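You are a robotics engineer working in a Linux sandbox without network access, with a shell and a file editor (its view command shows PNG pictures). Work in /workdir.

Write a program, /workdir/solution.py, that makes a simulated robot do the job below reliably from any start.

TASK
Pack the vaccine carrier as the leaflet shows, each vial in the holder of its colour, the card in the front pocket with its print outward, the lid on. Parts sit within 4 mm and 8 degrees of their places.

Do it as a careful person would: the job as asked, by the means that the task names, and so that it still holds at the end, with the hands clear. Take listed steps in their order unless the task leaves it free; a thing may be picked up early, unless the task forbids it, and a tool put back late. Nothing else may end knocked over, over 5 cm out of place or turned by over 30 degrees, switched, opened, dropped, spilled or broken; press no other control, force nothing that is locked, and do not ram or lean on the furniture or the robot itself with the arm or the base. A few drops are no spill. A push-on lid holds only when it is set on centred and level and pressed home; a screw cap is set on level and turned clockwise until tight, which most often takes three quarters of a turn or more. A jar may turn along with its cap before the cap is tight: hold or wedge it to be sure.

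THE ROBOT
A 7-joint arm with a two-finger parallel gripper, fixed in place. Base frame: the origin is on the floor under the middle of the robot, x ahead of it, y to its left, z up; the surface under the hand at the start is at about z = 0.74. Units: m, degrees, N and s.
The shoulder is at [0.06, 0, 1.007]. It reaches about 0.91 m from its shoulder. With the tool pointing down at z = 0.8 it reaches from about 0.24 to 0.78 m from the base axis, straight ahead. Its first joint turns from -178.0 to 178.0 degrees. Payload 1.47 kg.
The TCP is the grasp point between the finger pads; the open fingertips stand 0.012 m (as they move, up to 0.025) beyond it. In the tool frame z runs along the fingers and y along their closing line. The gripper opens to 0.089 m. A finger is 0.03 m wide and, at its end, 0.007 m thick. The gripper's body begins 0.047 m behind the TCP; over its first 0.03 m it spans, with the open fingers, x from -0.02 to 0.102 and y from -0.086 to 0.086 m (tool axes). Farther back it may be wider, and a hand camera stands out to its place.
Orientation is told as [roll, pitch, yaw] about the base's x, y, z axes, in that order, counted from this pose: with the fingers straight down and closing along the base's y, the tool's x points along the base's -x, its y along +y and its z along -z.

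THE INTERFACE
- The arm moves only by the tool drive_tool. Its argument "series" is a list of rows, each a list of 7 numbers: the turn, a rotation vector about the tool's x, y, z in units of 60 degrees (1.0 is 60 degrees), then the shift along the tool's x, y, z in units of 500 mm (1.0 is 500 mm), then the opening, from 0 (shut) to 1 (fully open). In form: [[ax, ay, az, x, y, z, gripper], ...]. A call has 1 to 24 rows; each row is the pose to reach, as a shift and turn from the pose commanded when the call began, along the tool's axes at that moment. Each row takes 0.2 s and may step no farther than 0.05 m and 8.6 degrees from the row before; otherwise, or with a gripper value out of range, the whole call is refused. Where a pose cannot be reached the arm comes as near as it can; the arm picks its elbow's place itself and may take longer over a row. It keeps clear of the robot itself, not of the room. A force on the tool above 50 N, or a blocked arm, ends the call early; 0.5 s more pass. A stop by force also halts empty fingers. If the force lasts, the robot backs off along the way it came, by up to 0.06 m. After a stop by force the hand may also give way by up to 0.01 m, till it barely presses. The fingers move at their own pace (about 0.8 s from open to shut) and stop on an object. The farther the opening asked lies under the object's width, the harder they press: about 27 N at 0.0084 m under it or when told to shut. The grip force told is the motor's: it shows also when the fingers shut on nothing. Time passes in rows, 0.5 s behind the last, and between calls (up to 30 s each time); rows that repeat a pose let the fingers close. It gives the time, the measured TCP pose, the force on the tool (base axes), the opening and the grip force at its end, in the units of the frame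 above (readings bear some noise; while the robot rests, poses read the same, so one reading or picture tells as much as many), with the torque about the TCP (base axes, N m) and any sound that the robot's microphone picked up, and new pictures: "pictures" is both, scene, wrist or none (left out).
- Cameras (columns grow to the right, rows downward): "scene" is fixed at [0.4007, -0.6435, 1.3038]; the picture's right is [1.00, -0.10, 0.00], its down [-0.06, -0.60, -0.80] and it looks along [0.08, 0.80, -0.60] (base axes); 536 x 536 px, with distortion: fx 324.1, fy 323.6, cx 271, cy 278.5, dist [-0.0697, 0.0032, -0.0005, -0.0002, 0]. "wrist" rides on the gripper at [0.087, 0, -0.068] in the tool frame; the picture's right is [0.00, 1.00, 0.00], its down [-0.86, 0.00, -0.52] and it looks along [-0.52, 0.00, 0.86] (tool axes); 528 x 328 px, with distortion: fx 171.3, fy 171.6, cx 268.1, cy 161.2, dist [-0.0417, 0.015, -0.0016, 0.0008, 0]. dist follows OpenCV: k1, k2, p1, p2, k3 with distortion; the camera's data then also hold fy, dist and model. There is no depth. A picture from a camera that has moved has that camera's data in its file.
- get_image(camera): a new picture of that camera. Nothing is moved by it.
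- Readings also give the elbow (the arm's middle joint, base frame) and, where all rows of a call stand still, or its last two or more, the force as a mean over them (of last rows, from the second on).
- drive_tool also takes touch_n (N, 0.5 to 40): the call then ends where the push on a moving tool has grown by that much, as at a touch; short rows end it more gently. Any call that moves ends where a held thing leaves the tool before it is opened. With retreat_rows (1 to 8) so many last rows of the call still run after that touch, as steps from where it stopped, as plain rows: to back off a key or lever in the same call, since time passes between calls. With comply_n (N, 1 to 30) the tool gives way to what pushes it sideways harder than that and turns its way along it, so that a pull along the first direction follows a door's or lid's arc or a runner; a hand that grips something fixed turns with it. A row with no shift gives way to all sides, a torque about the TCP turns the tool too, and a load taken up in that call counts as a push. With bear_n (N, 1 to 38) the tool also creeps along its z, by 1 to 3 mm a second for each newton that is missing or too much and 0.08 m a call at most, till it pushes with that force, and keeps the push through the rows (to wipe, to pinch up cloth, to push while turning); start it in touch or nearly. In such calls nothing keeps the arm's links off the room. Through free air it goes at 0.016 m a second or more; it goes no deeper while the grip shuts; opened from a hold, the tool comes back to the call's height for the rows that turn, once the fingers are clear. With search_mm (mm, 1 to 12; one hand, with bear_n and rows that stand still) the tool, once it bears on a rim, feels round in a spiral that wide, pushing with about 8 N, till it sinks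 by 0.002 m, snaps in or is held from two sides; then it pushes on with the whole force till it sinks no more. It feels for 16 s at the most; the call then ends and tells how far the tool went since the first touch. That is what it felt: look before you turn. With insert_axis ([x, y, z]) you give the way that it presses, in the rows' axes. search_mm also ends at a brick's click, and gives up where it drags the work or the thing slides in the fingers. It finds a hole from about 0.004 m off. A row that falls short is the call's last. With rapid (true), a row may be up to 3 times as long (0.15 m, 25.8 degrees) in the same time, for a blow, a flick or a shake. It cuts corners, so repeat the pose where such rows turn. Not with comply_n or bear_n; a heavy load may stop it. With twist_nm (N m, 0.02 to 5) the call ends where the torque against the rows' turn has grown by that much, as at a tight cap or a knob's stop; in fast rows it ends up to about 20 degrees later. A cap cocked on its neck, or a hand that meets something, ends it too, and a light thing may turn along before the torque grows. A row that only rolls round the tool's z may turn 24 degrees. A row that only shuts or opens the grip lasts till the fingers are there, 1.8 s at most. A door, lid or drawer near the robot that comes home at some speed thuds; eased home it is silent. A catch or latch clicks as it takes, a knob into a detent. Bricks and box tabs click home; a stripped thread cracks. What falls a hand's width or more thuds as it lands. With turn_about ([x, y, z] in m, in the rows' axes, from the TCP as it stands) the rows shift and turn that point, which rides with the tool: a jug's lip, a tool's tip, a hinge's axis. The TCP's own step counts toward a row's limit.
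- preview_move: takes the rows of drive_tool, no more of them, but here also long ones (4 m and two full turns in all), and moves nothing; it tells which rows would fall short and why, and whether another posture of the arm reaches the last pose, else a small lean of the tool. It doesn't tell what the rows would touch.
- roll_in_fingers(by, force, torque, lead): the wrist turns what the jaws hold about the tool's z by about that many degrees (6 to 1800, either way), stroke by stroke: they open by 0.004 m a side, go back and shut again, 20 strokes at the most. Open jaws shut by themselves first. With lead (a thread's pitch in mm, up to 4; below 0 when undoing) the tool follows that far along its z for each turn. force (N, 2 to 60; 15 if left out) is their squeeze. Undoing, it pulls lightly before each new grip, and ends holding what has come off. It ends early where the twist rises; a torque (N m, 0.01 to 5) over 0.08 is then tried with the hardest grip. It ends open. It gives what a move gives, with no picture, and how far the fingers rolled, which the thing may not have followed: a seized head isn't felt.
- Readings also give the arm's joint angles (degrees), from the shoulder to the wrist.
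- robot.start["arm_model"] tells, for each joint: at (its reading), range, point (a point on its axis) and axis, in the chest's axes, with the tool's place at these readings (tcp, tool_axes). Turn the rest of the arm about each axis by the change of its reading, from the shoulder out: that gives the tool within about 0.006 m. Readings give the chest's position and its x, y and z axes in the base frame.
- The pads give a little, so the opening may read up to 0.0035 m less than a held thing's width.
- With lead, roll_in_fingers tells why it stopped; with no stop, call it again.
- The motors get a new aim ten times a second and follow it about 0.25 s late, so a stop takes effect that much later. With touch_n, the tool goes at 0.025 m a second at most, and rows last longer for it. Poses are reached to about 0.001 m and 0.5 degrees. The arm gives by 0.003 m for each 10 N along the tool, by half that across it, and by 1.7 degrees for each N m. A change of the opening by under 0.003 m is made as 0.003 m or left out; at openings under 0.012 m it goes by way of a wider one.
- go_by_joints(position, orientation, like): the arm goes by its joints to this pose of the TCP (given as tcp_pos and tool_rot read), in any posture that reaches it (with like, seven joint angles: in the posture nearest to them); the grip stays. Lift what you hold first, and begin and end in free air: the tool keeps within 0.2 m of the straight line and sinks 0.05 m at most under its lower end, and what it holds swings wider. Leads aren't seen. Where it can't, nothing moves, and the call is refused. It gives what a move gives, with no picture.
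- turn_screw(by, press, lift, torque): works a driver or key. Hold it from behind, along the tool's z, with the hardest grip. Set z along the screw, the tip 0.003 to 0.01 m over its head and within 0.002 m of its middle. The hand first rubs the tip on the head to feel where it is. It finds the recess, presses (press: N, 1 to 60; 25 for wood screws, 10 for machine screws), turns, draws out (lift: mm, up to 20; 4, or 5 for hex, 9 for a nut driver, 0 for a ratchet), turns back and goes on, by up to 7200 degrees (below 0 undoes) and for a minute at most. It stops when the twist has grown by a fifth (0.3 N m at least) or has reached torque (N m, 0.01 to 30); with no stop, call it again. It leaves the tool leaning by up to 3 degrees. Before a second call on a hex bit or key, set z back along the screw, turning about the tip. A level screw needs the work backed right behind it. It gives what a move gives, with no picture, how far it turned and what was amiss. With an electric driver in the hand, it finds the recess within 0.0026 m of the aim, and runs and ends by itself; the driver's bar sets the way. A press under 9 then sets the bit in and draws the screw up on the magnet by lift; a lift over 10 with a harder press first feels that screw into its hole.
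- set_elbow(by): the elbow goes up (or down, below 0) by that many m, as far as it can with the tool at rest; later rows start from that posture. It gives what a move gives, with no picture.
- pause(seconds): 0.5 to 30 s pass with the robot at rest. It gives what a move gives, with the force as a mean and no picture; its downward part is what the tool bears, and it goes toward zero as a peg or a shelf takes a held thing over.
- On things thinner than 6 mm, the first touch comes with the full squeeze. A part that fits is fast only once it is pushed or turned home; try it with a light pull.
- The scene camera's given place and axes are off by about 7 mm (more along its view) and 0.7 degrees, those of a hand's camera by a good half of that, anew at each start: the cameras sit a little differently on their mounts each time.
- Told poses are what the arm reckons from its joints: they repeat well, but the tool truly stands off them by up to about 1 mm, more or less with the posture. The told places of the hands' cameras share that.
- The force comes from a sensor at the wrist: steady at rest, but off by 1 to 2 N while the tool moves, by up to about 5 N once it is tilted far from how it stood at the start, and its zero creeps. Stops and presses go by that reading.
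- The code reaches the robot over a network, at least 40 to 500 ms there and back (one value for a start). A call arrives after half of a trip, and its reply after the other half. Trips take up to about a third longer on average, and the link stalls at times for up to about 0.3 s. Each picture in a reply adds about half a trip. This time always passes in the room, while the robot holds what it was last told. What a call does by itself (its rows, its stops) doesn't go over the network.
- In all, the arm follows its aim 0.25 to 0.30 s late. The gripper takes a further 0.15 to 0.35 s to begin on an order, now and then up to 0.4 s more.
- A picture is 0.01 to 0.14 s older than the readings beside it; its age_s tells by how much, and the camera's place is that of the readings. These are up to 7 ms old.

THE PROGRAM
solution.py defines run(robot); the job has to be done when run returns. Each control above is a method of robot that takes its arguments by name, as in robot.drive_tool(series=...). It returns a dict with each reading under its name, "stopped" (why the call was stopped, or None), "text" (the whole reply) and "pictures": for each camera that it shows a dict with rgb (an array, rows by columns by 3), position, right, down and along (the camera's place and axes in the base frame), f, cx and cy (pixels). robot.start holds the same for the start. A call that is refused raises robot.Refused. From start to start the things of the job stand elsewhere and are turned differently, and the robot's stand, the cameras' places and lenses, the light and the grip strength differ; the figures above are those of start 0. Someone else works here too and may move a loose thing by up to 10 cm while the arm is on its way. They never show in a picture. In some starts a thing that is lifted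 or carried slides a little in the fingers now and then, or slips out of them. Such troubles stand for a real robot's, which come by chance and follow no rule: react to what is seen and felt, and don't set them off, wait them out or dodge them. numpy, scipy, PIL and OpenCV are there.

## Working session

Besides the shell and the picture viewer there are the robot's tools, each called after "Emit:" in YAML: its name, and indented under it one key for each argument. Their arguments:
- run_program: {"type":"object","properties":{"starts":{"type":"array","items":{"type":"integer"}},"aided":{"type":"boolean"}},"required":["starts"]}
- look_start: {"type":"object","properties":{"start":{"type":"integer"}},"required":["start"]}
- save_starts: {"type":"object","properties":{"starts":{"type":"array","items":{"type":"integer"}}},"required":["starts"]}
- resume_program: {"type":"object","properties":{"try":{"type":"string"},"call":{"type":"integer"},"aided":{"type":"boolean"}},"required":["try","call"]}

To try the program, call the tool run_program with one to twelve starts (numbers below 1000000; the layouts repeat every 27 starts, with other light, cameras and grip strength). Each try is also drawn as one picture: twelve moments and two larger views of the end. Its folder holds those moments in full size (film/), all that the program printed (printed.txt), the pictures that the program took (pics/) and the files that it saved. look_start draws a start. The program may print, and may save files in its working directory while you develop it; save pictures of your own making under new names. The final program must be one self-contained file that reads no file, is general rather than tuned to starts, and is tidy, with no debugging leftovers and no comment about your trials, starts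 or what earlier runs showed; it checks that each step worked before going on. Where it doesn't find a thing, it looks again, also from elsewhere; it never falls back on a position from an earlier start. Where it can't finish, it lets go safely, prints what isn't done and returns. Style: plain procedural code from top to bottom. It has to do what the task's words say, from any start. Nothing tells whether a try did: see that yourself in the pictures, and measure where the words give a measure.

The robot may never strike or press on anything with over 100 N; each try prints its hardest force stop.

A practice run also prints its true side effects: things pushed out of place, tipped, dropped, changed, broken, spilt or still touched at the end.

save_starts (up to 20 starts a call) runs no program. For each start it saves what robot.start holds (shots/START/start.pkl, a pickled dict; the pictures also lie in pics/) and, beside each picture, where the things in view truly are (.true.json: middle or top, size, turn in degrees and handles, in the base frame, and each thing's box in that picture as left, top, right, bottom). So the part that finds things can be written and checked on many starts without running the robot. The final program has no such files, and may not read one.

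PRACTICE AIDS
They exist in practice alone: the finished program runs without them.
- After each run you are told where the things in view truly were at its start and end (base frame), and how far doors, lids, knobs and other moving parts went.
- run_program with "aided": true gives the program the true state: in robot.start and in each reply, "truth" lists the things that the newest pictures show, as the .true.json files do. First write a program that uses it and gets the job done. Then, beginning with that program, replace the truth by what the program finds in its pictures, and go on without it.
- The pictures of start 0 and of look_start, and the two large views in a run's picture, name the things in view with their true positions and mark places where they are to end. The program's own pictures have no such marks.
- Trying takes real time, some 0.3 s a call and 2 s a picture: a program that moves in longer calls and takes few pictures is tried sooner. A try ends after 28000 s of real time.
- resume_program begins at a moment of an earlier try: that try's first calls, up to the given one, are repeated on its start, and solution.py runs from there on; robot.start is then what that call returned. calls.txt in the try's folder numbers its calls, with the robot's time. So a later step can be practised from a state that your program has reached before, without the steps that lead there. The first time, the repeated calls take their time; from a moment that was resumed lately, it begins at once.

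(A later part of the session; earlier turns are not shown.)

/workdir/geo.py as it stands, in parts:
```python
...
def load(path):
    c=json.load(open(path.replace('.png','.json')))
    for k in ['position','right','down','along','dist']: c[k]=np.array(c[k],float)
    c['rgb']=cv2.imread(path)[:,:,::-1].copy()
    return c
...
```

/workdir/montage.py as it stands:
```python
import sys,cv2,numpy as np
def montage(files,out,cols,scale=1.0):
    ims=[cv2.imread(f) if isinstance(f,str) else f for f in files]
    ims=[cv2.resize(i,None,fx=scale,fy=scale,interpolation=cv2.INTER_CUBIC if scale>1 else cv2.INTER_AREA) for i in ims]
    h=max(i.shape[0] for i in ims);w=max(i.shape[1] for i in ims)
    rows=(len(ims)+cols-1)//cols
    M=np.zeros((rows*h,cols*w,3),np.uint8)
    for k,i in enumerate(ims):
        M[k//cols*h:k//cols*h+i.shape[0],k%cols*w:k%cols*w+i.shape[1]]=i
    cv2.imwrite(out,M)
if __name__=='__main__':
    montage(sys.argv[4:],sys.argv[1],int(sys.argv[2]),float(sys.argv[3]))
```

View /workdir/v/a.png

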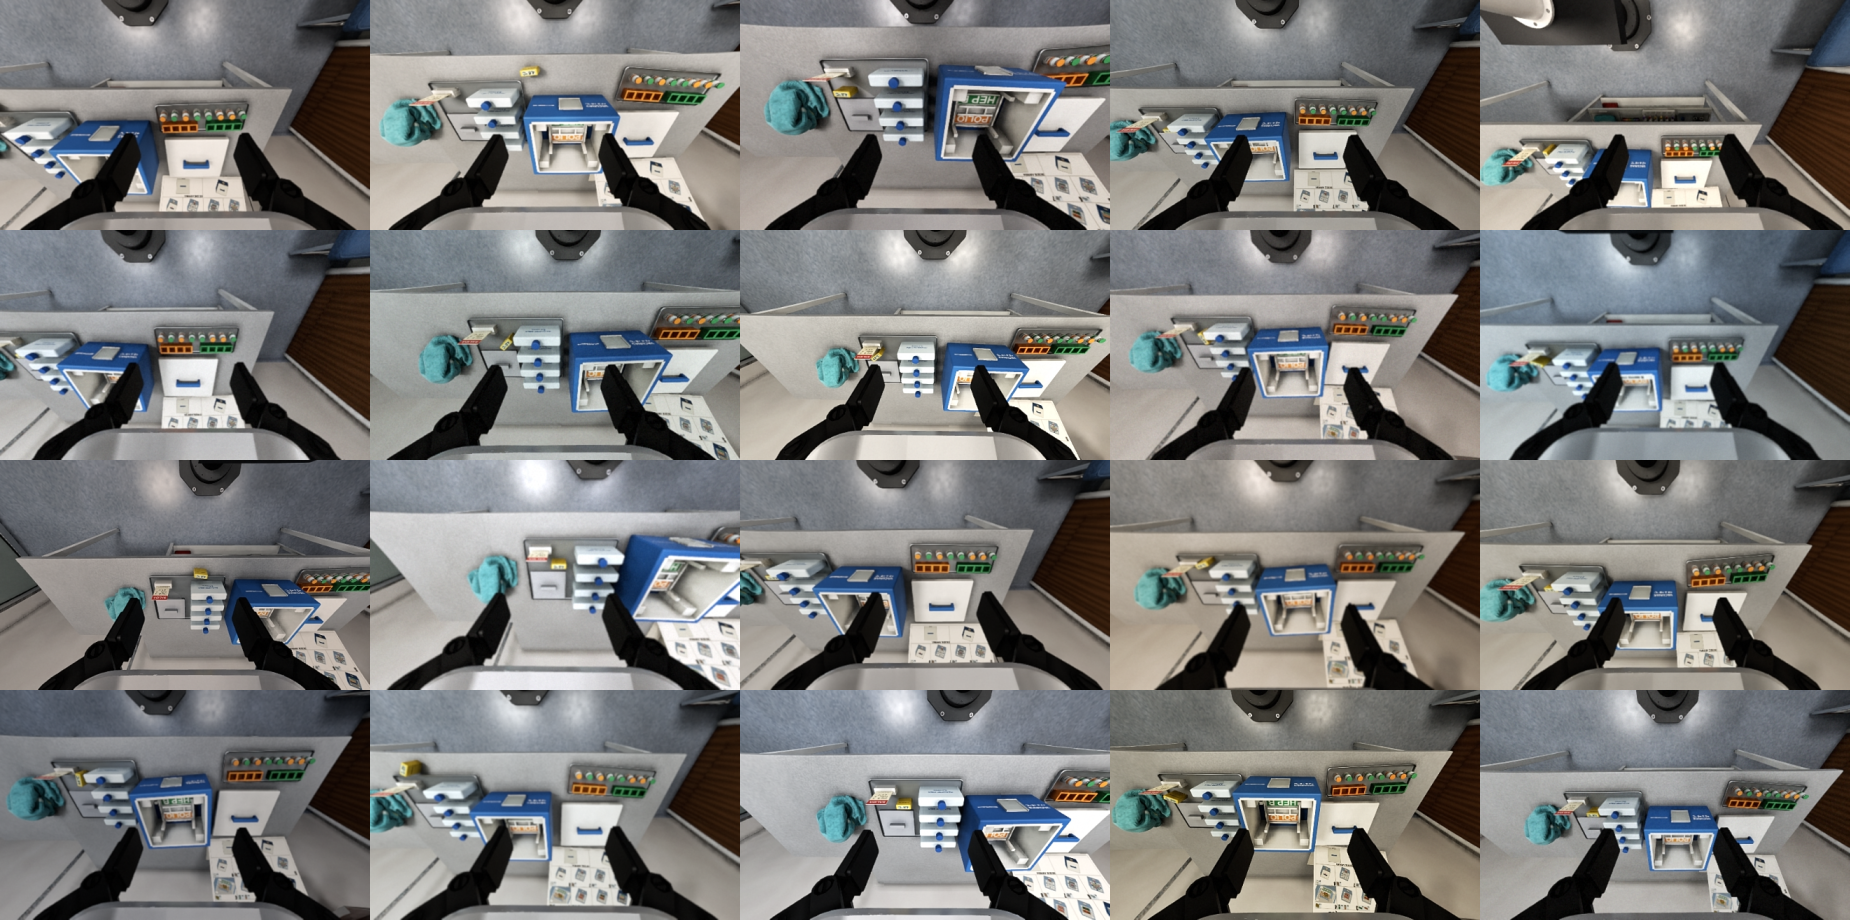

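```bash
cd /workdir && ls && cat base.py && cat geo.py && cat meas.py && cat reach.py
```

```text
P.pkl
base.py
geo.py
m1.py
m2.py
m3.py
m4.py
m5.py
meas.py
montage.py
pics
reach.py
runs
shots
show.py
solution.py
start0
v
import numpy as np, cv2, pickle
from scipy.spatial.transform import Rotation as Rot
R0=np.diag([-1.,1.,-1.])
S={'log':[]}
def rz(a): return Rot.from_euler('z',a,degrees=True).as_matrix()
def ori(yaw=0,pitch=0,roll=0):
    return Rot.from_euler('xyz',[roll,pitch,yaw],degrees=True).as_matrix()@R0
def meas(r):
    return np.array(r['tcp_pos'],float), Rot.from_euler('xyz',r['tool_rot'],degrees=True).as_matrix()@R0
def init(robot):
    S['robot']=robot; S['r']=robot.start; S['g']=1.0
def move(p=None,R=None,g=None,step=0.045,hold=0,**kw):
    robot=S['robot']
    p0,R0_=meas(S['r'])
    p=p0 if p is None else np.array(p,float); R=R0_ if R is None else R; g=S['g'] if g is None else g
    for it in range(3):
        p0,Rc=meas(S['r'])
        dp=Rc.T@(p-p0); rv=Rot.from_matrix(Rc.T@R).as_rotvec(degrees=True)
        n=int(max(1,np.ceil(np.linalg.norm(dp)/step),np.ceil(np.linalg.norm(rv)/8.)))
        m=min(n,24-hold)
        rows=[list(rv*k/n/60)+list(dp*k/n/0.5)+[g] for k in range(1,m+1)]
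        rows+= [rows[-1]]*hold
        k2=dict(kw)
        if m<n: k2.pop('pictures',None)
        r=robot.drive_tool(series=[[float(x) for x in row] for row in rows],**k2)
        S['r']=r;S['g']=g
        if r['stopped']:
            print('stopped',r['stopped'],r['tcp_pos'],r['contact_force']); return r
        if m==n:
            pm,Rm=meas(r)
            if np.linalg.norm(pm-p)>0.004: print('short',p,pm,r['text'].split('tcp_pos')[0])
            return r
def snap(tag,cam='wrist'):
    r=S['robot'].get_image(camera=cam)
    c=r['pictures'][cam]; 
    S['log'].append((tag,c,{k:v for k,v in S['r'].items() if k not in('pictures',)}))
    print(tag,S['r']['tcp_pos'],S['r']['tool_rot'],S['r']['width'],S['r']['joint angles'])
    return r
def look(tag,target,dist,yaw,pitch,off=0):
    R=ori(yaw,pitch)
    d=R@np.array([-np.sin(np.radians(31.2-off)),0,np.cos(np.radians(31.2-off))])
    p=np.array(target)-d*dist-R@np.array([0.087,0,-0.068])
    move(p,R,hold=1); snap(tag)
def save():
    pickle.dump(S['log'],open('log.pkl','wb'))
import json,cv2,numpy as np
def load(path):
    c=json.load(open(path.replace('.png','.json')))
    for k in ['position','right','down','along','dist']: c[k]=np.array(c[k],float)
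    c['rgb']=cv2.imread(path)[:,:,::-1].copy()
    return c
def Kof(c): return np.array([[c['f'],0,c['cx']],[0,c['fy'],c['cy']],[0,0,1.]])
def rays(c,px):
    px=np.array(px,float).reshape(-1,1,2)
    n=cv2.undistortPointsIter(px,Kof(c),c['dist'],None,None,(3,50,1e-9)).reshape(-1,2)
    return n[:,:1]*c['right']+n[:,1:]*c['down']+c['along']
def onz(c,px,z):
    d=rays(c,px); return c['position']+d*((z-c['position'][2])/d[:,2:])
def proj(c,P):
    P=np.array(P,float); q=(P-c['position'])@np.array([c['right'],c['down'],c['along']]).T
    x=q[...,0]/q[...,2];y=q[...,1]/q[...,2];r2=x*x+y*y;k1,k2,p1,p2,k3=c['dist']
    s=1+k1*r2+k2*r2*r2+k3*r2**3
    return np.stack([c['f']*(x*s+2*p1*x*y+p2*(r2+2*x*x))+c['cx'],c['fy']*(y*s+p1*(r2+2*y*y)+2*p2*x*y)+c['cy']],-1)
def tri(obs):
    A=np.zeros((3,3));b=np.zeros(3)
    for c,px in obs:
        d=rays(c,px)[0];d/=np.linalg.norm(d);M=np.eye(3)-np.outer(d,d);A+=M;b+=M@c['position']
    return np.linalg.solve(A,b)
def rect(c,o,u,v,w,h,res):
    a=(np.arange(int(w/res))+.5)*res;b=(np.arange(int(h/res))+.5)*res
    P=np.array(o)+a[None,:,None]*np.array(u)+b[:,None,None]*np.array(v)
    m=proj(c,P).astype(np.float32)
    return cv2.remap(c['rgb'],m[...,0],m[...,1],cv2.INTER_CUBIC)
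import pickle,cv2,numpy as np
from scipy.spatial.transform import Rotation as Rot
from scipy.optimize import least_squares
from montage import montage
import geo
def cam(c,he):
    A=np.array([c['right'],c['down'],c['along']]).T
    B=A@Rot.from_rotvec(he[:3]).as_matrix()
    d=dict(c); d['position']=c['position']+A@he[3:6]; d['right'],d['down'],d['along']=B.T
    return d
def rz(a): return Rot.from_euler('z',a,degrees=True).as_matrix()
def openmask():
    m=np.zeros((328,528),np.uint8)
    cv2.fillPoly(m,[np.array([[30,328],[110,250],[178,186],[200,186],[212,220],[185,285],[350,285],[325,220],[338,186],[360,186],[430,250],[510,328]])],1)
    return m
MASK=openmask()
def chan(c,w):
    k=('ch',tuple(w))
    if k not in c: c[k]=c['rgb'].astype(np.float32)@np.array(w,np.float32)
    return c[k]
def search(c0,c,X,T,Sd,w,rng,thr=6):
    p=geo.proj(c,X);t=geo.proj(c,X+1e-4*T)-p;t/=np.linalg.norm(t,axis=1,keepdims=True)
    n=np.stack([-t[:,1],t[:,0]],1);s=geo.proj(c,X+1e-4*Sd)-p
    n*=np.sign((n*s).sum(1))[:,None]
    u=np.arange(-rng-1,rng+1.01,0.25)
    im=chan(c0,w);pr=0
    for k in(-1,0,1):
        q=(p[:,None]+u[None,:,None]*n[:,None]+k*t[:,None]).astype(np.float32)
        pr=pr+cv2.remap(im,q[...,0],q[...,1],cv2.INTER_CUBIC,borderMode=cv2.BORDER_REPLICATE)/3
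    g=pr[:,4:]-pr[:,:-4];u=u[2:-2]
    i=np.argmax(g[:,1:-1]*np.exp(-0.5*(u[1:-1]/rng)**2),1)+1;r=np.arange(len(i))
    for _ in range(2):
        i=np.clip(i+(g[r,i+1]>g[r,i])-1*(g[r,i-1]>g[r,i]),1,len(u)-2)
    a,b,d=g[r,i-1],g[r,i],g[r,i+1]
    off=u[i]+0.25*np.clip(0.5*(a-d)/np.minimum(a-2*b+d,-1e-6),-1,1)
    q=p+off[:,None]*n
    dep=(X-c['position'])@c['along']
    ok=(b>thr)&(b>=a)&(b>=d)&(dep>0.03)&(p[:,0]>3)&(p[:,0]<524)&(p[:,1]>3)&(p[:,1]<324)&(np.linalg.norm(X-c['position'],axis=1)<2.2*dep)
    ok&=MASK[np.clip(p[:,1],0,327).astype(int),np.clip(p[:,0],0,527).astype(int)]==0
    return q,n,ok
def line(a,b,side,w,n=12,face=None,bias=None):
    a=np.array(a,float);b=np.array(b,float);t=(np.arange(n)+.5)/n
    return dict(X=a+t[:,None]*(b-a),T=np.tile((b-a)/np.linalg.norm(b-a),(n,1)),S=np.tile(np.array(side,float),(n,1)),w=w,face=face,bias=bias)
def ring(c,r,w,sign=-1,n=24,bias=None):
    a=np.arange(n)*2*np.pi/n;o=np.stack([np.cos(a),np.sin(a),0*a],1)
    return dict(X=np.array(c)+r*o,T=np.stack([-np.sin(a),np.cos(a),0*a],1),S=sign*o,w=w,face=None,bias=bias)
HE=['rx','ry','rz','tx','ty','tz']
def fit(model,P,free,cams,rngs=(5,3,2,1.5),verbose=True):
    P=dict(P)
    def world(P):
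        R=rz(P['yaw']);o=np.array([P['x'],P['y'],P['z']])
        return [dict(e,X=e['X']@R.T+o,T=e['T']@R.T,S=e['S']@R.T,face=None if e['face'] is None else np.array(e['face'],float).reshape(-1,3)@R.T) for e in model(P)]
    for rng in rngs:
        E=world(P);he=np.array([P[k] for k in HE]);obs=[]
        for c0 in cams:
            c=cam(c0,he);Q=[];N=[];O=[]
            for e in E:
                q,n,ok=search(c0,c,e['X'],e['T'],e['S'],e['w'],rng)
                if e['face'] is not None:
                    v=c['position']-e['X'];v/=np.linalg.norm(v,axis=1,keepdims=True)
                    ok&=((v@e['face'].T)>0.02).all(1)
                Q.append(q);N.append(n);O.append(ok)
            obs.append((np.vstack(Q),np.vstack(N),np.hstack(O)))
        def res(x):
            PP=dict(P);PP.update(zip(free,x));E=world(PP);X=np.vstack([e['X'] for e in E]);he=np.array([PP[k] for k in HE])
            B=np.hstack([np.full(len(e['X']),PP[e['bias']] if e['bias'] else 0.) for e in E])
            return np.hstack([((geo.proj(cam(c0,he),X[ok])-q[ok])*n[ok]).sum(1)+B[ok] for c0,(q,n,ok) in zip(cams,obs)]+[(x-x0)*1.0])
        x0=np.array([P[k] for k in free])
        r=least_squares(res,x0,loss='cauchy',f_scale=max(0.3,rng/5),x_scale='jac',diff_step=None)
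        P.update(zip(free,r.x))
    if verbose:
        sd=np.sqrt(np.diag(np.linalg.pinv(r.jac.T@r.jac)))*0.3
        print('n',len(r.fun),'mad',np.median(abs(r.fun)).round(3),' '.join(f'{k}={P[k]:.4f}({s*1000:.1f})' for k,s in zip(free,sd)))
    return P,obs,world(P)
def draw(c0,P,E,sc=3,crop=None,obs=None):
    c=cam(c0,np.array([P[k] for k in HE]));im=cv2.resize(c0['rgb'][:,:,::-1].copy(),None,fx=sc,fy=sc,interpolation=cv2.INTER_CUBIC)
    X=np.vstack([e['X'] for e in E])
    for k,p in enumerate(geo.proj(c,X)):
        if np.abs(p).max()<2000: cv2.circle(im,tuple(((p+.5)*sc*8-4).astype(int)),10,(0,0,255) if obs is None or obs[2][k] else (255,0,255),-1,cv2.LINE_AA,3)
    if crop: im=im[crop[1]*sc:crop[3]*sc,crop[0]*sc:crop[2]*sc]
    return im
def rot4(es):
    out=[]
    for k in range(4):
        R=rz(90*k)
        out+=[dict(e,X=e['X']@R.T,T=e['T']@R.T,S=e['S']@R.T,face=None if e['face'] is None else np.array(e['face'],float).reshape(-1,3)@R.T) for e in es]
    return out
def rot2(es):
    R=rz(180)
    return es+[dict(e,X=e['X']@R.T,T=e['T']@R.T,S=e['S']@R.T,face=None if e['face'] is None else np.array(e['face'],float).reshape(-1,3)@R.T) for e in es]
Y=(.3,.59,.11);RED=(1,0,0);BLU=(0,0,1)
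L=pickle.load(open('/workdir/runs/007_start2/log.pkl','rb'));C=[l[1] for l in L]
import numpy as np
from base import ori,rz
from scipy.spatial.transform import Rotation as Rot
SH=np.array([0.06,0,1.007])
def D(p,R):
    z=R[:,2];v=np.array(p)-0.247*z-SH;h=v@z;rho=np.linalg.norm(v-h*z)
    return np.hypot(h,rho-0.076)
if __name__=='__main__':
  def scan(name,tip,yaw,roll=0,ps=(0,10,15,20,25,30,35,40)):
    o=[]
    for pit in ps:
        R=ori(yaw,pit)@Rot.from_euler('x',roll,degrees=True).as_matrix(); o.append(D(np.array(tip)-0.018*R[:,2],R))
    print(f'{name:28s}',np.round(o,3))
  print(' '*30,(0,10,15,20,25,30,35,40))
  for l in [(.67,.48),(.65,.52),(.72,.49),(.76,.45),(.78,.39),(.77,.34)]:
    for roll in (0,-10,-20,-30): scan(f'lid {l} {roll}',[*l,.82],-90,roll)
  for v in [(.427,.69),(.537,.61),(.545,.535)]: scan(f'vial {v}',[*v,.84],-90)
  for v in [(.482,.638),(.592,.558),(.585,.483)]: scan(f'holder {v}',[*v,.82],-90)
  scan('pack far',[.758,-.185,.87],180)
  scan('pack back',[.80,.146,.99],180)
  scan('pack +y',[.713,.232,.99],-90)
  scan('pack -y',[.713,.06,.99],-90)
  scan('pack -y',[.713,.06,.99],90)
  scan('holder back',[.75,.146,.83],-90,-5)
  for y in (.10,.19): scan('vial back',[.75,y,.87],-90);scan('vial back',[.75,y,.87],-105)
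  scan('pad',[.72,-.345,.80],90);scan('pad',[.72,-.345,.80],180)
```

View /workdir/start0/pics/000_scene.png

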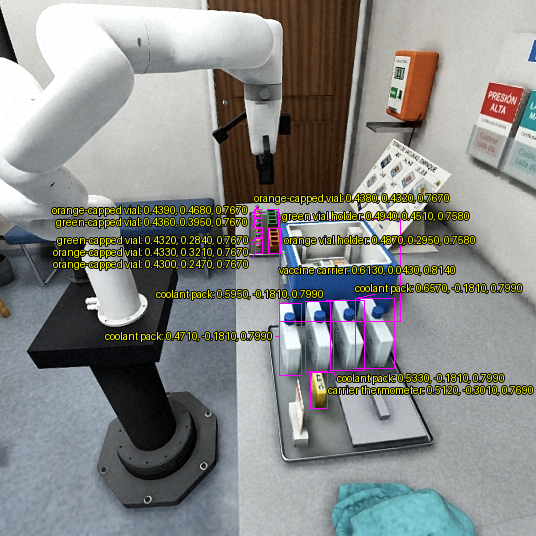

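View /workdir/start0/pics/000_wrist.png

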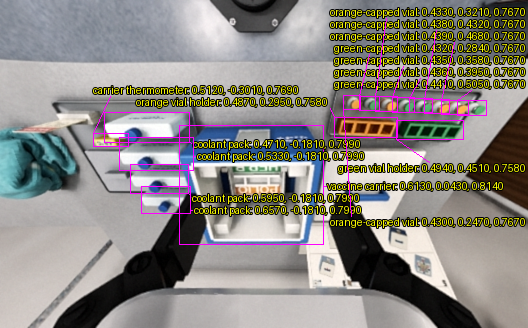

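```bash
cd /workdir && cat m1.py m2.py m3.py m4.py m5.py | head -200; cat montage.py; ls runs runs/007_start2 | head -40; ls runs/007_start2/pics | head -5
```

```text
from meas import *
def model(P):
    a=P['a'];b=P['b'];h=P['h'];f=P['f'];l=P['l']
    E=rot4([line([a,-.1,h],[a,.1,h],[-1,0,0],RED,20,bias='bw')])
    for s,w,k in((-1,RED,'g'),(1,BLU,'o')):
        i,o=P['li'],P['lo']
        E+=[line([s*i,-.055,f],[s*i,.055,f],[-s,0,0],w,10,face=[[s*.9,0,.2]],bias='bl'),line([s*o,-.055,f],[s*o,.055,f],[s,0,0],w,10,face=[[-s*.9,0,.2]],bias='bl')]
        for t in(-1,1): E+=[line([s*.024,t*l,f],[s*.046,t*l,f],[0,t,0],w,5,bias='bl')]
    return E
P=dict(x=.5275,y=.049,z=.74,yaw=3,a=.114,b=.105,h=.148,f=.022,l=.062,li=.019,lo=.051,bw=0,bl=0,**{k:0. for k in HE})
cams=C[:12]
P,o,E=fit(model,P,['x','y','yaw','a']+HE,cams,rngs=(8,6,4))
P,o,E=fit(model,P,['x','y','yaw','a','f','l','li','lo','h']+HE,cams,rngs=(4,3,2,1.5))
P,o,E=fit(model,P,['x','y','yaw','a','f','l','li','lo','h','bw','bl']+HE,cams,rngs=(2,1.5))
pickle.dump(P,open('P.pkl','wb'))
montage([draw(C[i],P,E,2,(100,0,440,260),o[i]) for i in (1,3,6,10)],'v/a.png',2)
from meas import *
P=pickle.load(open('P.pkl','rb'))
he=np.array([P[k] for k in HE])
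def loc(p): return rz(P['yaw']).T@(p-[P['x'],P['y'],P['z']])
def T(*obs):
    off={3:(120,0,0,0),12:(0,0,900,0),14:(228,0,0,750),16:(110,50,900,750)}
    o=[(cam(C[i],he),[(x-off[i][2]+.5)/3-.5+off[i][0],(y-off[i][3]+.5)/3-.5+off[i][1]]) for i,x,y in obs]
    p=geo.tri(o)
    return loc(p).round(4),[np.linalg.norm(geo.proj(c,p)-q).round(1) for c,q in o]
print('post +x,-y centre',T((3,603,511),(14,682,1216),(12,1028,83),(16,1303,1303)))
print('post -x,-y centre',T((3,308,527),(14,331,1240),(12,1428,57)))
print('post +x,+y centre',T((3,602,185),(12,1207,469),(16,1523,1287)))
print('block +x +y inner corner',T((3,651,127),(12,1117,517)))
print('block +x -y inner corner',T((3,643,546),(14,806,1268)))
print('block -x +y inner corner',T((3,215,163),(12,1494,498)))
print('rail c +x end +y',T((3,470,244),(12,1373-73,143+275-275)),T((3,470,244),(14,526,874),(12,1380,416)))
print('rail c -x end +y',T((3,408,249),(14,449,877),(12,1438,414)))
print('cross +y',T((3,443,307),(14,476,959),(12,1395,359)))
print('cross -y',T((3,450,430),(14,450,1115),(12,1354,217)))
print('outer rail +x end +y',T((3,558,238),(14,644,866),(12,1296,422)))
print('outer rail -x end +y',T((3,322,254),(14,336,882),(12,1524,408)))
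print('outer rail +y end +x',T((3,557,214),(14,657,825),(12,1307,443)))
print('slot floor +y,+x',T((3,568,162),(12,1340,487)))
print('slot floor -y,+x',T((14,520,1237),(12,1199,48)))
print('pocket top -y',T((16,1249,1053),(14,150,1172),(12,1648,153)))
print('pocket top +y',T((16,1460,1030),(14,140,948),(12,1665,365)))
def model(P):
    h=P['h']
    E=rot4([line([P['b'],-.095,h],[P['b'],.095,h],[1,0,0],Y,20,face=[[1,0,0]])])
    E+=rot4([line([P['b2'],-.095,h],[P['b2'],.095,h],[1,0,0],Y,20,face=[[-1,0,0]])])
    E+=rot4([line([P['o'],-.1,h-.003],[P['o'],.1,h-.003],[1,0,0],(1,0,-1),20)])
    bi,bh=P['bi'],P['bh']
    E+=rot4([line([bi,.075,bh],[bi,.098,bh],[1,0,0],Y,5),line([.075,bi,bh],[.098,bi,bh],[0,1,0],Y,5)])
    pi,po,ph=P['pi'],P['po'],P['ph']
    E+=rot4([line([pi,pi+.002,ph],[pi,po-.002,ph],[1,0,0],Y,2),line([pi+.002,pi,ph],[po-.002,pi,ph],[0,1,0],Y,2),line([po,pi+.002,ph],[po,po-.002,ph],[-1,0,0],Y,2),line([pi+.002,po,ph],[po-.002,po,ph],[0,-1,0],Y,2)])
    E+=rot4([line([P['sw'],-.05,P['sf']],[P['sw'],.05,P['sf']],[1,0,0],RED,10,face=[[-1,0,0]])])
    E+=rot4([line([P['ro'],-.05,P['rh']],[P['ro'],.05,P['rh']],[-1,0,0],RED,10,face=[[-1,0,0]])])
    E+=rot4([line([P['ri'],-.05,P['rh']],[P['ri'],.05,P['rh']],[1,0,0],RED,10)])
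    E+=rot2([line([P['ci'],-.055,P['ch']],[P['ci'],.055,P['ch']],[1,0,0],Y,10),line([P['co'],-.055,P['ch']],[P['co'],.055,P['ch']],[-1,0,0],Y,10)])
    E+=rot2([line([-.007,P['ti'],P['ch']],[.007,P['ti'],P['ch']],[0,1,0],Y,4),line([-.007,P['to'],P['ch']],[.007,P['to'],P['ch']],[0,-1,0],Y,4)])
    return E
N=dict(b=.103,b2=.103,o=.125,bi=.07,bh=.118,pi=.057,po=.067,ph=.1,sw=.103,sf=.02,ro=.068,ri=.063,rh=.052,ci=.011,co=.017,ch=.052,ti=.027,to=.032)
P.update(N)
P,o,E=fit(model,P,list(N),C[:15],rngs=(3,2,1.5,1.5))
montage([draw(C[i],P,E,3,cr,o[i]) for i,cr in ((3,(120,0,420,250)),(14,(228,0,528,250)))],'v/a.png',2)
from meas import *
P0=pickle.load(open('P.pkl','rb'));H={k:P0[k] for k in HE};he=np.array([P0[k] for k in HE])
crs=[(32,60,60),(30,120,50),(31,190,0),(19,170,40),(26,170,40),(27,170,50),(21,180,50),(22,200,40),(25,50,80),(34,170,50),(35,190,60),(31,330,90)]
def px(x,y):
    k=int(y//462)*3+int(x//616);i,ox,oy=crs[k]
    return cam(C[i],he),[(x%616+.5)/3.5-.5+ox,(y%462+.5)/3.5-.5+oy]
def T(*o):
    o=[px(*a) for a in o];p=geo.tri(o);return p.round(4),[float(np.linalg.norm(geo.proj(c,p)-q).round(1)) for c,q in o]
print('pad tab',T((779,659),(1568,850)),T((1015,659),(1568,641)),T((1010,731),(1503,641)))
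print('pad corner',T((716,887),(1738,912)),T((1115,887),(1808,470)))
print('card top',T((361,1221),(879,1293),(1273,1250)),T((166,1115),(878,1045)))
print('stand',T((838,1020),(1683,1285)),T((843,1220),(1567,1114)))
def rectE(a,b,h,w,sg,n=(6,12),face=False,cx=0,cy=0):
    return [line([cx+s*a,cy-b*.8,h],[cx+s*a,cy+b*.8,h],[sg*s,0,0],w,n[1],face=[[-s,0,0]] if face else None) for s in(1,-1)]+[line([cx-a*.7,cy+s*b,h],[cx+a*.7,cy+s*b,h],[0,sg*s,0],w,n[0],face=[[0,-s,0]] if face else None) for s in(1,-1)]
ims=[]
def holder(P):
    E=[]
    for k in(-1.5,-.5,.5,1.5): E+=rectE(P['ca'],P['cb'],P['h'],(0,1,0),1,(3,3),cy=k*P['pitch'])
    return E+rectE(P['a'],P['b'],P['h'],(-1,1,0),-1,face=True)
P,o,E=fit(holder,dict(H,x=.444,y=.436,z=.744,yaw=-2,a=.017,b=.063,h=.028,ca=.0125,cb=.0125,pitch=.031),['x','y','yaw','a','b','h','ca','cb','pitch'],C[29:33],(2,1.5,1.5))
P,o,E=fit(lambda P:[ring([0,0,P['h']],P['r'],(2,0,-1))],dict(H,x=.388,y=.416,z=.744,yaw=0,r=.008,h=.047),['x','y','r','h'],C[29:33],(2,1.5,1.5))
P,o,E=fit(lambda P:[ring([0,0,P['h']],P['r'],RED,1)],dict(H,x=.484,y=-.185,z=.744,yaw=0,r=.0105,h=.11),['x','y','r','h'],C[17:21],(2,1.5,1.5))
P,o,E=fit(lambda P:rectE(P['a'],P['b'],P['h'],RED,-1),dict(H,x=.484,y=-.185,z=.744,yaw=0,a=.015,b=.066,h=.093),['x','y','a','b','h','yaw'],C[17:21],(3,1.5,1.5))
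ims.append(draw(C[17],P,E,3,(170,40,370,190)))
P,o,E=fit(lambda P:rectE(P['a'],P['b'],P['h'],RED,1,face=True),dict(H,x=.62,y=.34,z=.74,yaw=0,a=.008,b=.05,h=.064),['x','y','a','b','h','yaw'],C[31:37]+C[1:2]+C[5:9],(3,1.5,1.5))
ims.append(draw(C[35],P,E,3,(170,40,370,190)))
P,o,E=fit(lambda P:rectE(P['a'],P['b'],P['h'],Y,-1,(12,12)),dict(H,x=.62,y=.34,z=.74,yaw=0,a=.125,b=.125,h=.03),['x','y','a','b','h','yaw'],C[29:37]+C[4:9],(5,3,1.5,1.5))
ims.append(draw(C[34],P,E,3,(170,40,370,190)))
P,o,E=fit(lambda P:rectE(P['a'],P['b'],P['h'],BLU,-1,(2,6)),dict(H,x=.412,y=-.3,z=.744,yaw=125,a=.006,b=.02,h=.05),['x','y','a','b','h','yaw'],C[21:26]+[C[27]],(2,1.5,1.5))
ims.append(draw(C[25],P,E,3,(0,40,200,190)))
def pk(P):
    x=-.125;o=-.125-P['t']
    return [line([x,-.025,P['top']],[x,.025,P['top']],[0,0,-1],RED,10),line([o,-.025,P['bot']],[o,.025,P['bot']],[0,0,1],RED,10),
      line([x,P['w'],.07],[x,P['w'],.105],[0,-1,0],RED,8,face=[[0,1,0]]),line([o,P['w'],.07],[o,P['w'],.105],[0,-1,0],RED,8,face=[[0,-1,0]]),
      line([x,-P['w'],.07],[x,-P['w'],.105],[0,1,0],RED,8,face=[[0,-1,0]]),line([o,-P['w'],.07],[o,-P['w'],.105],[0,1,0],RED,8,face=[[0,1,0]])]
c9=geo.load('runs/004_start2/pics/009_wrist.png');c11=geo.load('runs/004_start2/pics/011_wrist.png')
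P,o,E=fit(pk,dict(P0,t=.007,top=.1135,bot=.055,w=.033),['top','bot','w'],[C[15],C[16],c9,c11],(4,2,1.5))
ims.append(draw(c9,P,E,3,(170,150,370,300)));ims.append(draw(C[16],P,E,3,(170,70,370,220)))
montage(ims,'v/a.png',3)
from meas import *
import meas
P0=pickle.load(open('P.pkl','rb'))
L4=pickle.load(open('runs/008_start4/log.pkl','rb'));C4=[l[1] for l in L4]
def model(P):
    a=P['a'];h=P['h'];f=P['f'];l=P['l']
    E=rot4([line([a,-.1,h],[a,.1,h],[-1,0,0],RED,20,bias='bw')])
    for s,w,k in((-1,RED,'g'),(1,BLU,'o')):
        i,o=P['li'],P['lo']
        E+=[line([s*i,-.055,f],[s*i,.055,f],[-s,0,0],w,10,face=[[s*.9,0,.2]],bias='bl'),line([s*o,-.055,f],[s*o,.055,f],[s,0,0],w,10,face=[[-s*.9,0,.2]],bias='bl')]
        for t in(-1,1): E+=[line([s*.024,t*l,f],[s*.046,t*l,f],[0,t,0],w,5,bias='bl')]
    return E
P,o,E=fit(model,dict(P0,x=.5755,y=.148,yaw=2,**{k:0. for k in HE}),['x','y','yaw']+HE,C4[27:33],(6,4,2))
P,o,E=fit(model,P,['x','y','yaw','z','bw','bl']+HE,C4[27:33],(2,1.5))
H={k:P[k] for k in HE};he=np.array([P[k] for k in HE])
def rectE(a,b,h,w,sg,n=(6,12),face=False,cx=0,cy=0):
    return [line([cx+s*a,cy-b*.8,h],[cx+s*a,cy+b*.8,h],[sg*s,0,0],w,n[1],face=[[-s,0,0]] if face else None) for s in(1,-1)]+[line([cx-a*.7,cy+s*b,h],[cx+a*.7,cy+s*b,h],[0,sg*s,0],w,n[0],face=[[0,-s,0]] if face else None) for s in(1,-1)]
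ims=[]
P,o,E=fit(lambda P:rectE(P['a'],P['b'],P['h'],Y,-1,(2,8)),dict(H,x=.57,y=-.245,z=.744,yaw=0,a=.009,b=.03,h=.032),['x','y','a','b','h','yaw'],C4[22:27],(3,2,1.5,1.5))
P,o,E2=fit(lambda P:rectE(P['a'],P['b'],P['h'],Y,-1,(12,12)),dict(H,x=.57,y=-.245,z=.744,yaw=0,a=.067,b=.067,h=.01),['x','y','a','b','h','yaw'],C4[22:27],(3,2,1.5,1.5))
for i in(22,23,25): ims.append(draw(C4[i],P,E+E2,3,(170,40,370,190)))
def card(P):
    w=P['w'];t=-.001
    return [line([t,-.024,P['r1']],[t,.024,P['r1']],[0,0,1],(0,1,0),10),line([t,-.024,P['r0']],[t,.024,P['r0']],[0,0,-1],(0,1,0),10)]+[line([t,s*w,.04],[t,s*w,.085],[0,-s,0],RED,8) for s in(1,-1)]+[line([-t,-.024,P['h']],[-t,.024,P['h']],[0,0,-1],RED,10)]
P,o,E=fit(card,dict(H,x=.415,y=-.265,z=.744,yaw=0,w=.028,r1=.106,r0=.088,h=.108),['y','w','r1','r0','h','yaw'],C4[16:18],(2,1.5,1.5))
for i in(16,17,20): ims.append(draw(C4[i],P,E,3,(170,40,370,190)))
# vial and pack side profiles from start 2
he2=np.array([P0[k] for k in HE])
for f,ctr,w,hh in (('009',[.383,.231,.744],.04,.06),('016',[.383,.231,.744],.04,.06),('009',[.422,-.185,.744+.065],.04,.06)):
    c=cam(geo.load(f'runs/004_start2/pics/{f}_wrist.png'),he2);d=np.array(ctr)-c['position'];d[2]=0;d/=np.linalg.norm(d);u=np.array([d[1],-d[0],0])
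    im=geo.rect(c,ctr-u*w+[0,0,hh-.005],u,[0,0,-1],2*w,hh,hh/450)[:,:,::-1].copy()
    for z in range(0,60,5): y=int((hh-.005-z/1000)/hh*450);cv2.line(im,(0,y),(600,y),(0,255,255),1);cv2.putText(im,str(z+round((ctr[2]-.744)*1000)),(0,y),0,.5,(0,0,255),1)
    for x in(-11,-8,8,11): x=int((w+x/1000)/hh*450);cv2.line(im,(x,0),(x,450),(255,0,0),1)
    ims.append(im)
montage(ims,'v/a.png',3)
from meas import *
import meas
P0=pickle.load(open('P.pkl','rb'))
def model(P):
    a=P['a'];h=P['h'];f=P['f'];l=P['l']
    E=rot4([line([a,-.1,h],[a,.1,h],[-1,0,0],RED,20,bias='bw'),line([P['b'],-.095,h],[P['b'],.095,h],[1,0,0],Y,20,bias='b2')])
    for s,w,k in((-1,RED,'g'),(1,BLU,'o')):
        i,o=P['li'],P['lo']
        E+=[line([s*i,-.055,f],[s*i,.055,f],[-s,0,0],w,10,face=[[s*.9,0,.2]],bias='bl'),line([s*o,-.055,f],[s*o,.055,f],[s,0,0],w,10,face=[[-s*.9,0,.2]],bias='bl')]
        for t in(-1,1): E+=[line([s*.024,t*l,f],[s*.046,t*l,f],[0,t,0],w,5,bias='bl')]
    return E
for g in (1,1.6,2.2):
    cs=[{k:v for k,v in c.items() if isinstance(k,str)} for c in C[:15]]
    for c in cs: c['rgb']=255*(c['rgb']/255.)**g
    P,o,E=fit(model,dict(P0,b=.1025,b2=0),['x','y','yaw','a','b','f','l','li','lo','h','bw','bl','b2']+HE,cs,(2,1.5,1.5))
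import sys,cv2,numpy as np
def montage(files,out,cols,scale=1.0):
    ims=[cv2.imread(f) if isinstance(f,str) else f for f in files]
    ims=[cv2.resize(i,None,fx=scale,fy=scale,interpolation=cv2.INTER_CUBIC if scale>1 else cv2.INTER_AREA) for i in ims]
    h=max(i.shape[0] for i in ims);w=max(i.shape[1] for i in ims)
    rows=(len(ims)+cols-1)//cols
    M=np.zeros((rows*h,cols*w,3),np.uint8)
    for k,i in enumerate(ims):
        M[k//cols*h:k//cols*h+i.shape[0],k%cols*w:k%cols*w+i.shape[1]]=i
    cv2.imwrite(out,M)
if __name__=='__main__':
    montage(sys.argv[4:],sys.argv[1],int(sys.argv[2]),float(sys.argv[3]))
runs:
002_start1
004_start2
005_start2
006_start2
007_start2
008_start4

runs/007_start2:
calls.txt
film
film.png
log.pkl
pics
printed.txt
solution.py
000_scene.json
000_scene.png
000_wrist.json
000_wrist.png
003_wrist.json
```

```bash
cd /workdir && python3 - <<'E'
import pickle,cv2,numpy as np
L=pickle.load(open('runs/007_start2/log.pkl','rb'))
idx=[0,1,4,8,12,14,17,19,21,25,29,33]
ims=[L[i][1]['rgb'][:,:,::-1].copy() for i in idx]
for i,im in zip(idx,ims): cv2.putText(im,str(i),(5,20),0,0.7,(0,0,255),2)
cv2.imwrite('v/a.png',np.vstack([np.hstack(ims[k:k+3]) for k in range(0,12,3)]))
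for i in idx: print(i,L[i][0],L[i][2]['tcp_pos'],L[i][2]['tool_rot'])
print(L[0][2].keys())
print({k:v for k,v in L[0][1].items() if k!='rgb'})
E
```

```text
0 carrier [0.5167, 0.0521, 1.0649] [0.2, 0.0, -19.9]
1 carrier [0.5705, 0.0049, 1.0062] [-0.1, 19.8, -45.2]
4 carrier [0.4836, 0.0052, 1.0064] [-0.4, 20.1, -134.9]
8 carrier [0.4834, 0.0931, 1.0074] [-0.1, 19.7, 134.9]
12 pocket [0.384, 0.1201, 0.9473] [0.0, 10.0, 90.0]
14 pocket [0.3909, -0.0212, 0.9277] [0.2, 10.0, -90.1]
17 packs [0.5098, -0.2358, 0.9766] [-0.1, 10.1, -90.0]
19 packs [0.4574, -0.1856, 0.9571] [0.0, 9.9, 179.9]
21 card [0.4423, -0.3374, 0.9331] [0.3, 0.1, 30.1]
25 pad [0.5425, -0.4086, 0.8756] [-0.2, 9.8, -110.0]
29 vials [0.4199, 0.4158, 0.9125] [-0.3, 0.0, 90.0]
33 lid [0.6369, 0.3463, 0.9418] [-0.1, 0.0, -10.1]
dict_keys(['stopped', 'text', 'time_s', 'tcp_pos', 'tool_rot', 'contact_force', 'ft_torque', 'width', 'gripper_force', 'joint angles', 'elbow', "joints allow a turn about the tool's z of", 'chest position', 'chest axes'])
{'position': array([0.4351, 0.0812, 1.1326]), 'right': array([0.3394, 0.9407, 0.0052]), 'down': array([ 0.8055, -0.2934,  0.515 ]), 'along': array([ 0.4859, -0.1706, -0.8572]), 'f': 171.3, 'cx': 268.1, 'cy': 161.2, 'fy': 171.6, 'dist': array([-0.0417,  0.015 , -0.0016,  0.0008,  0.    ]), 'model': 'radial', 'age_s': 0.025}
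```

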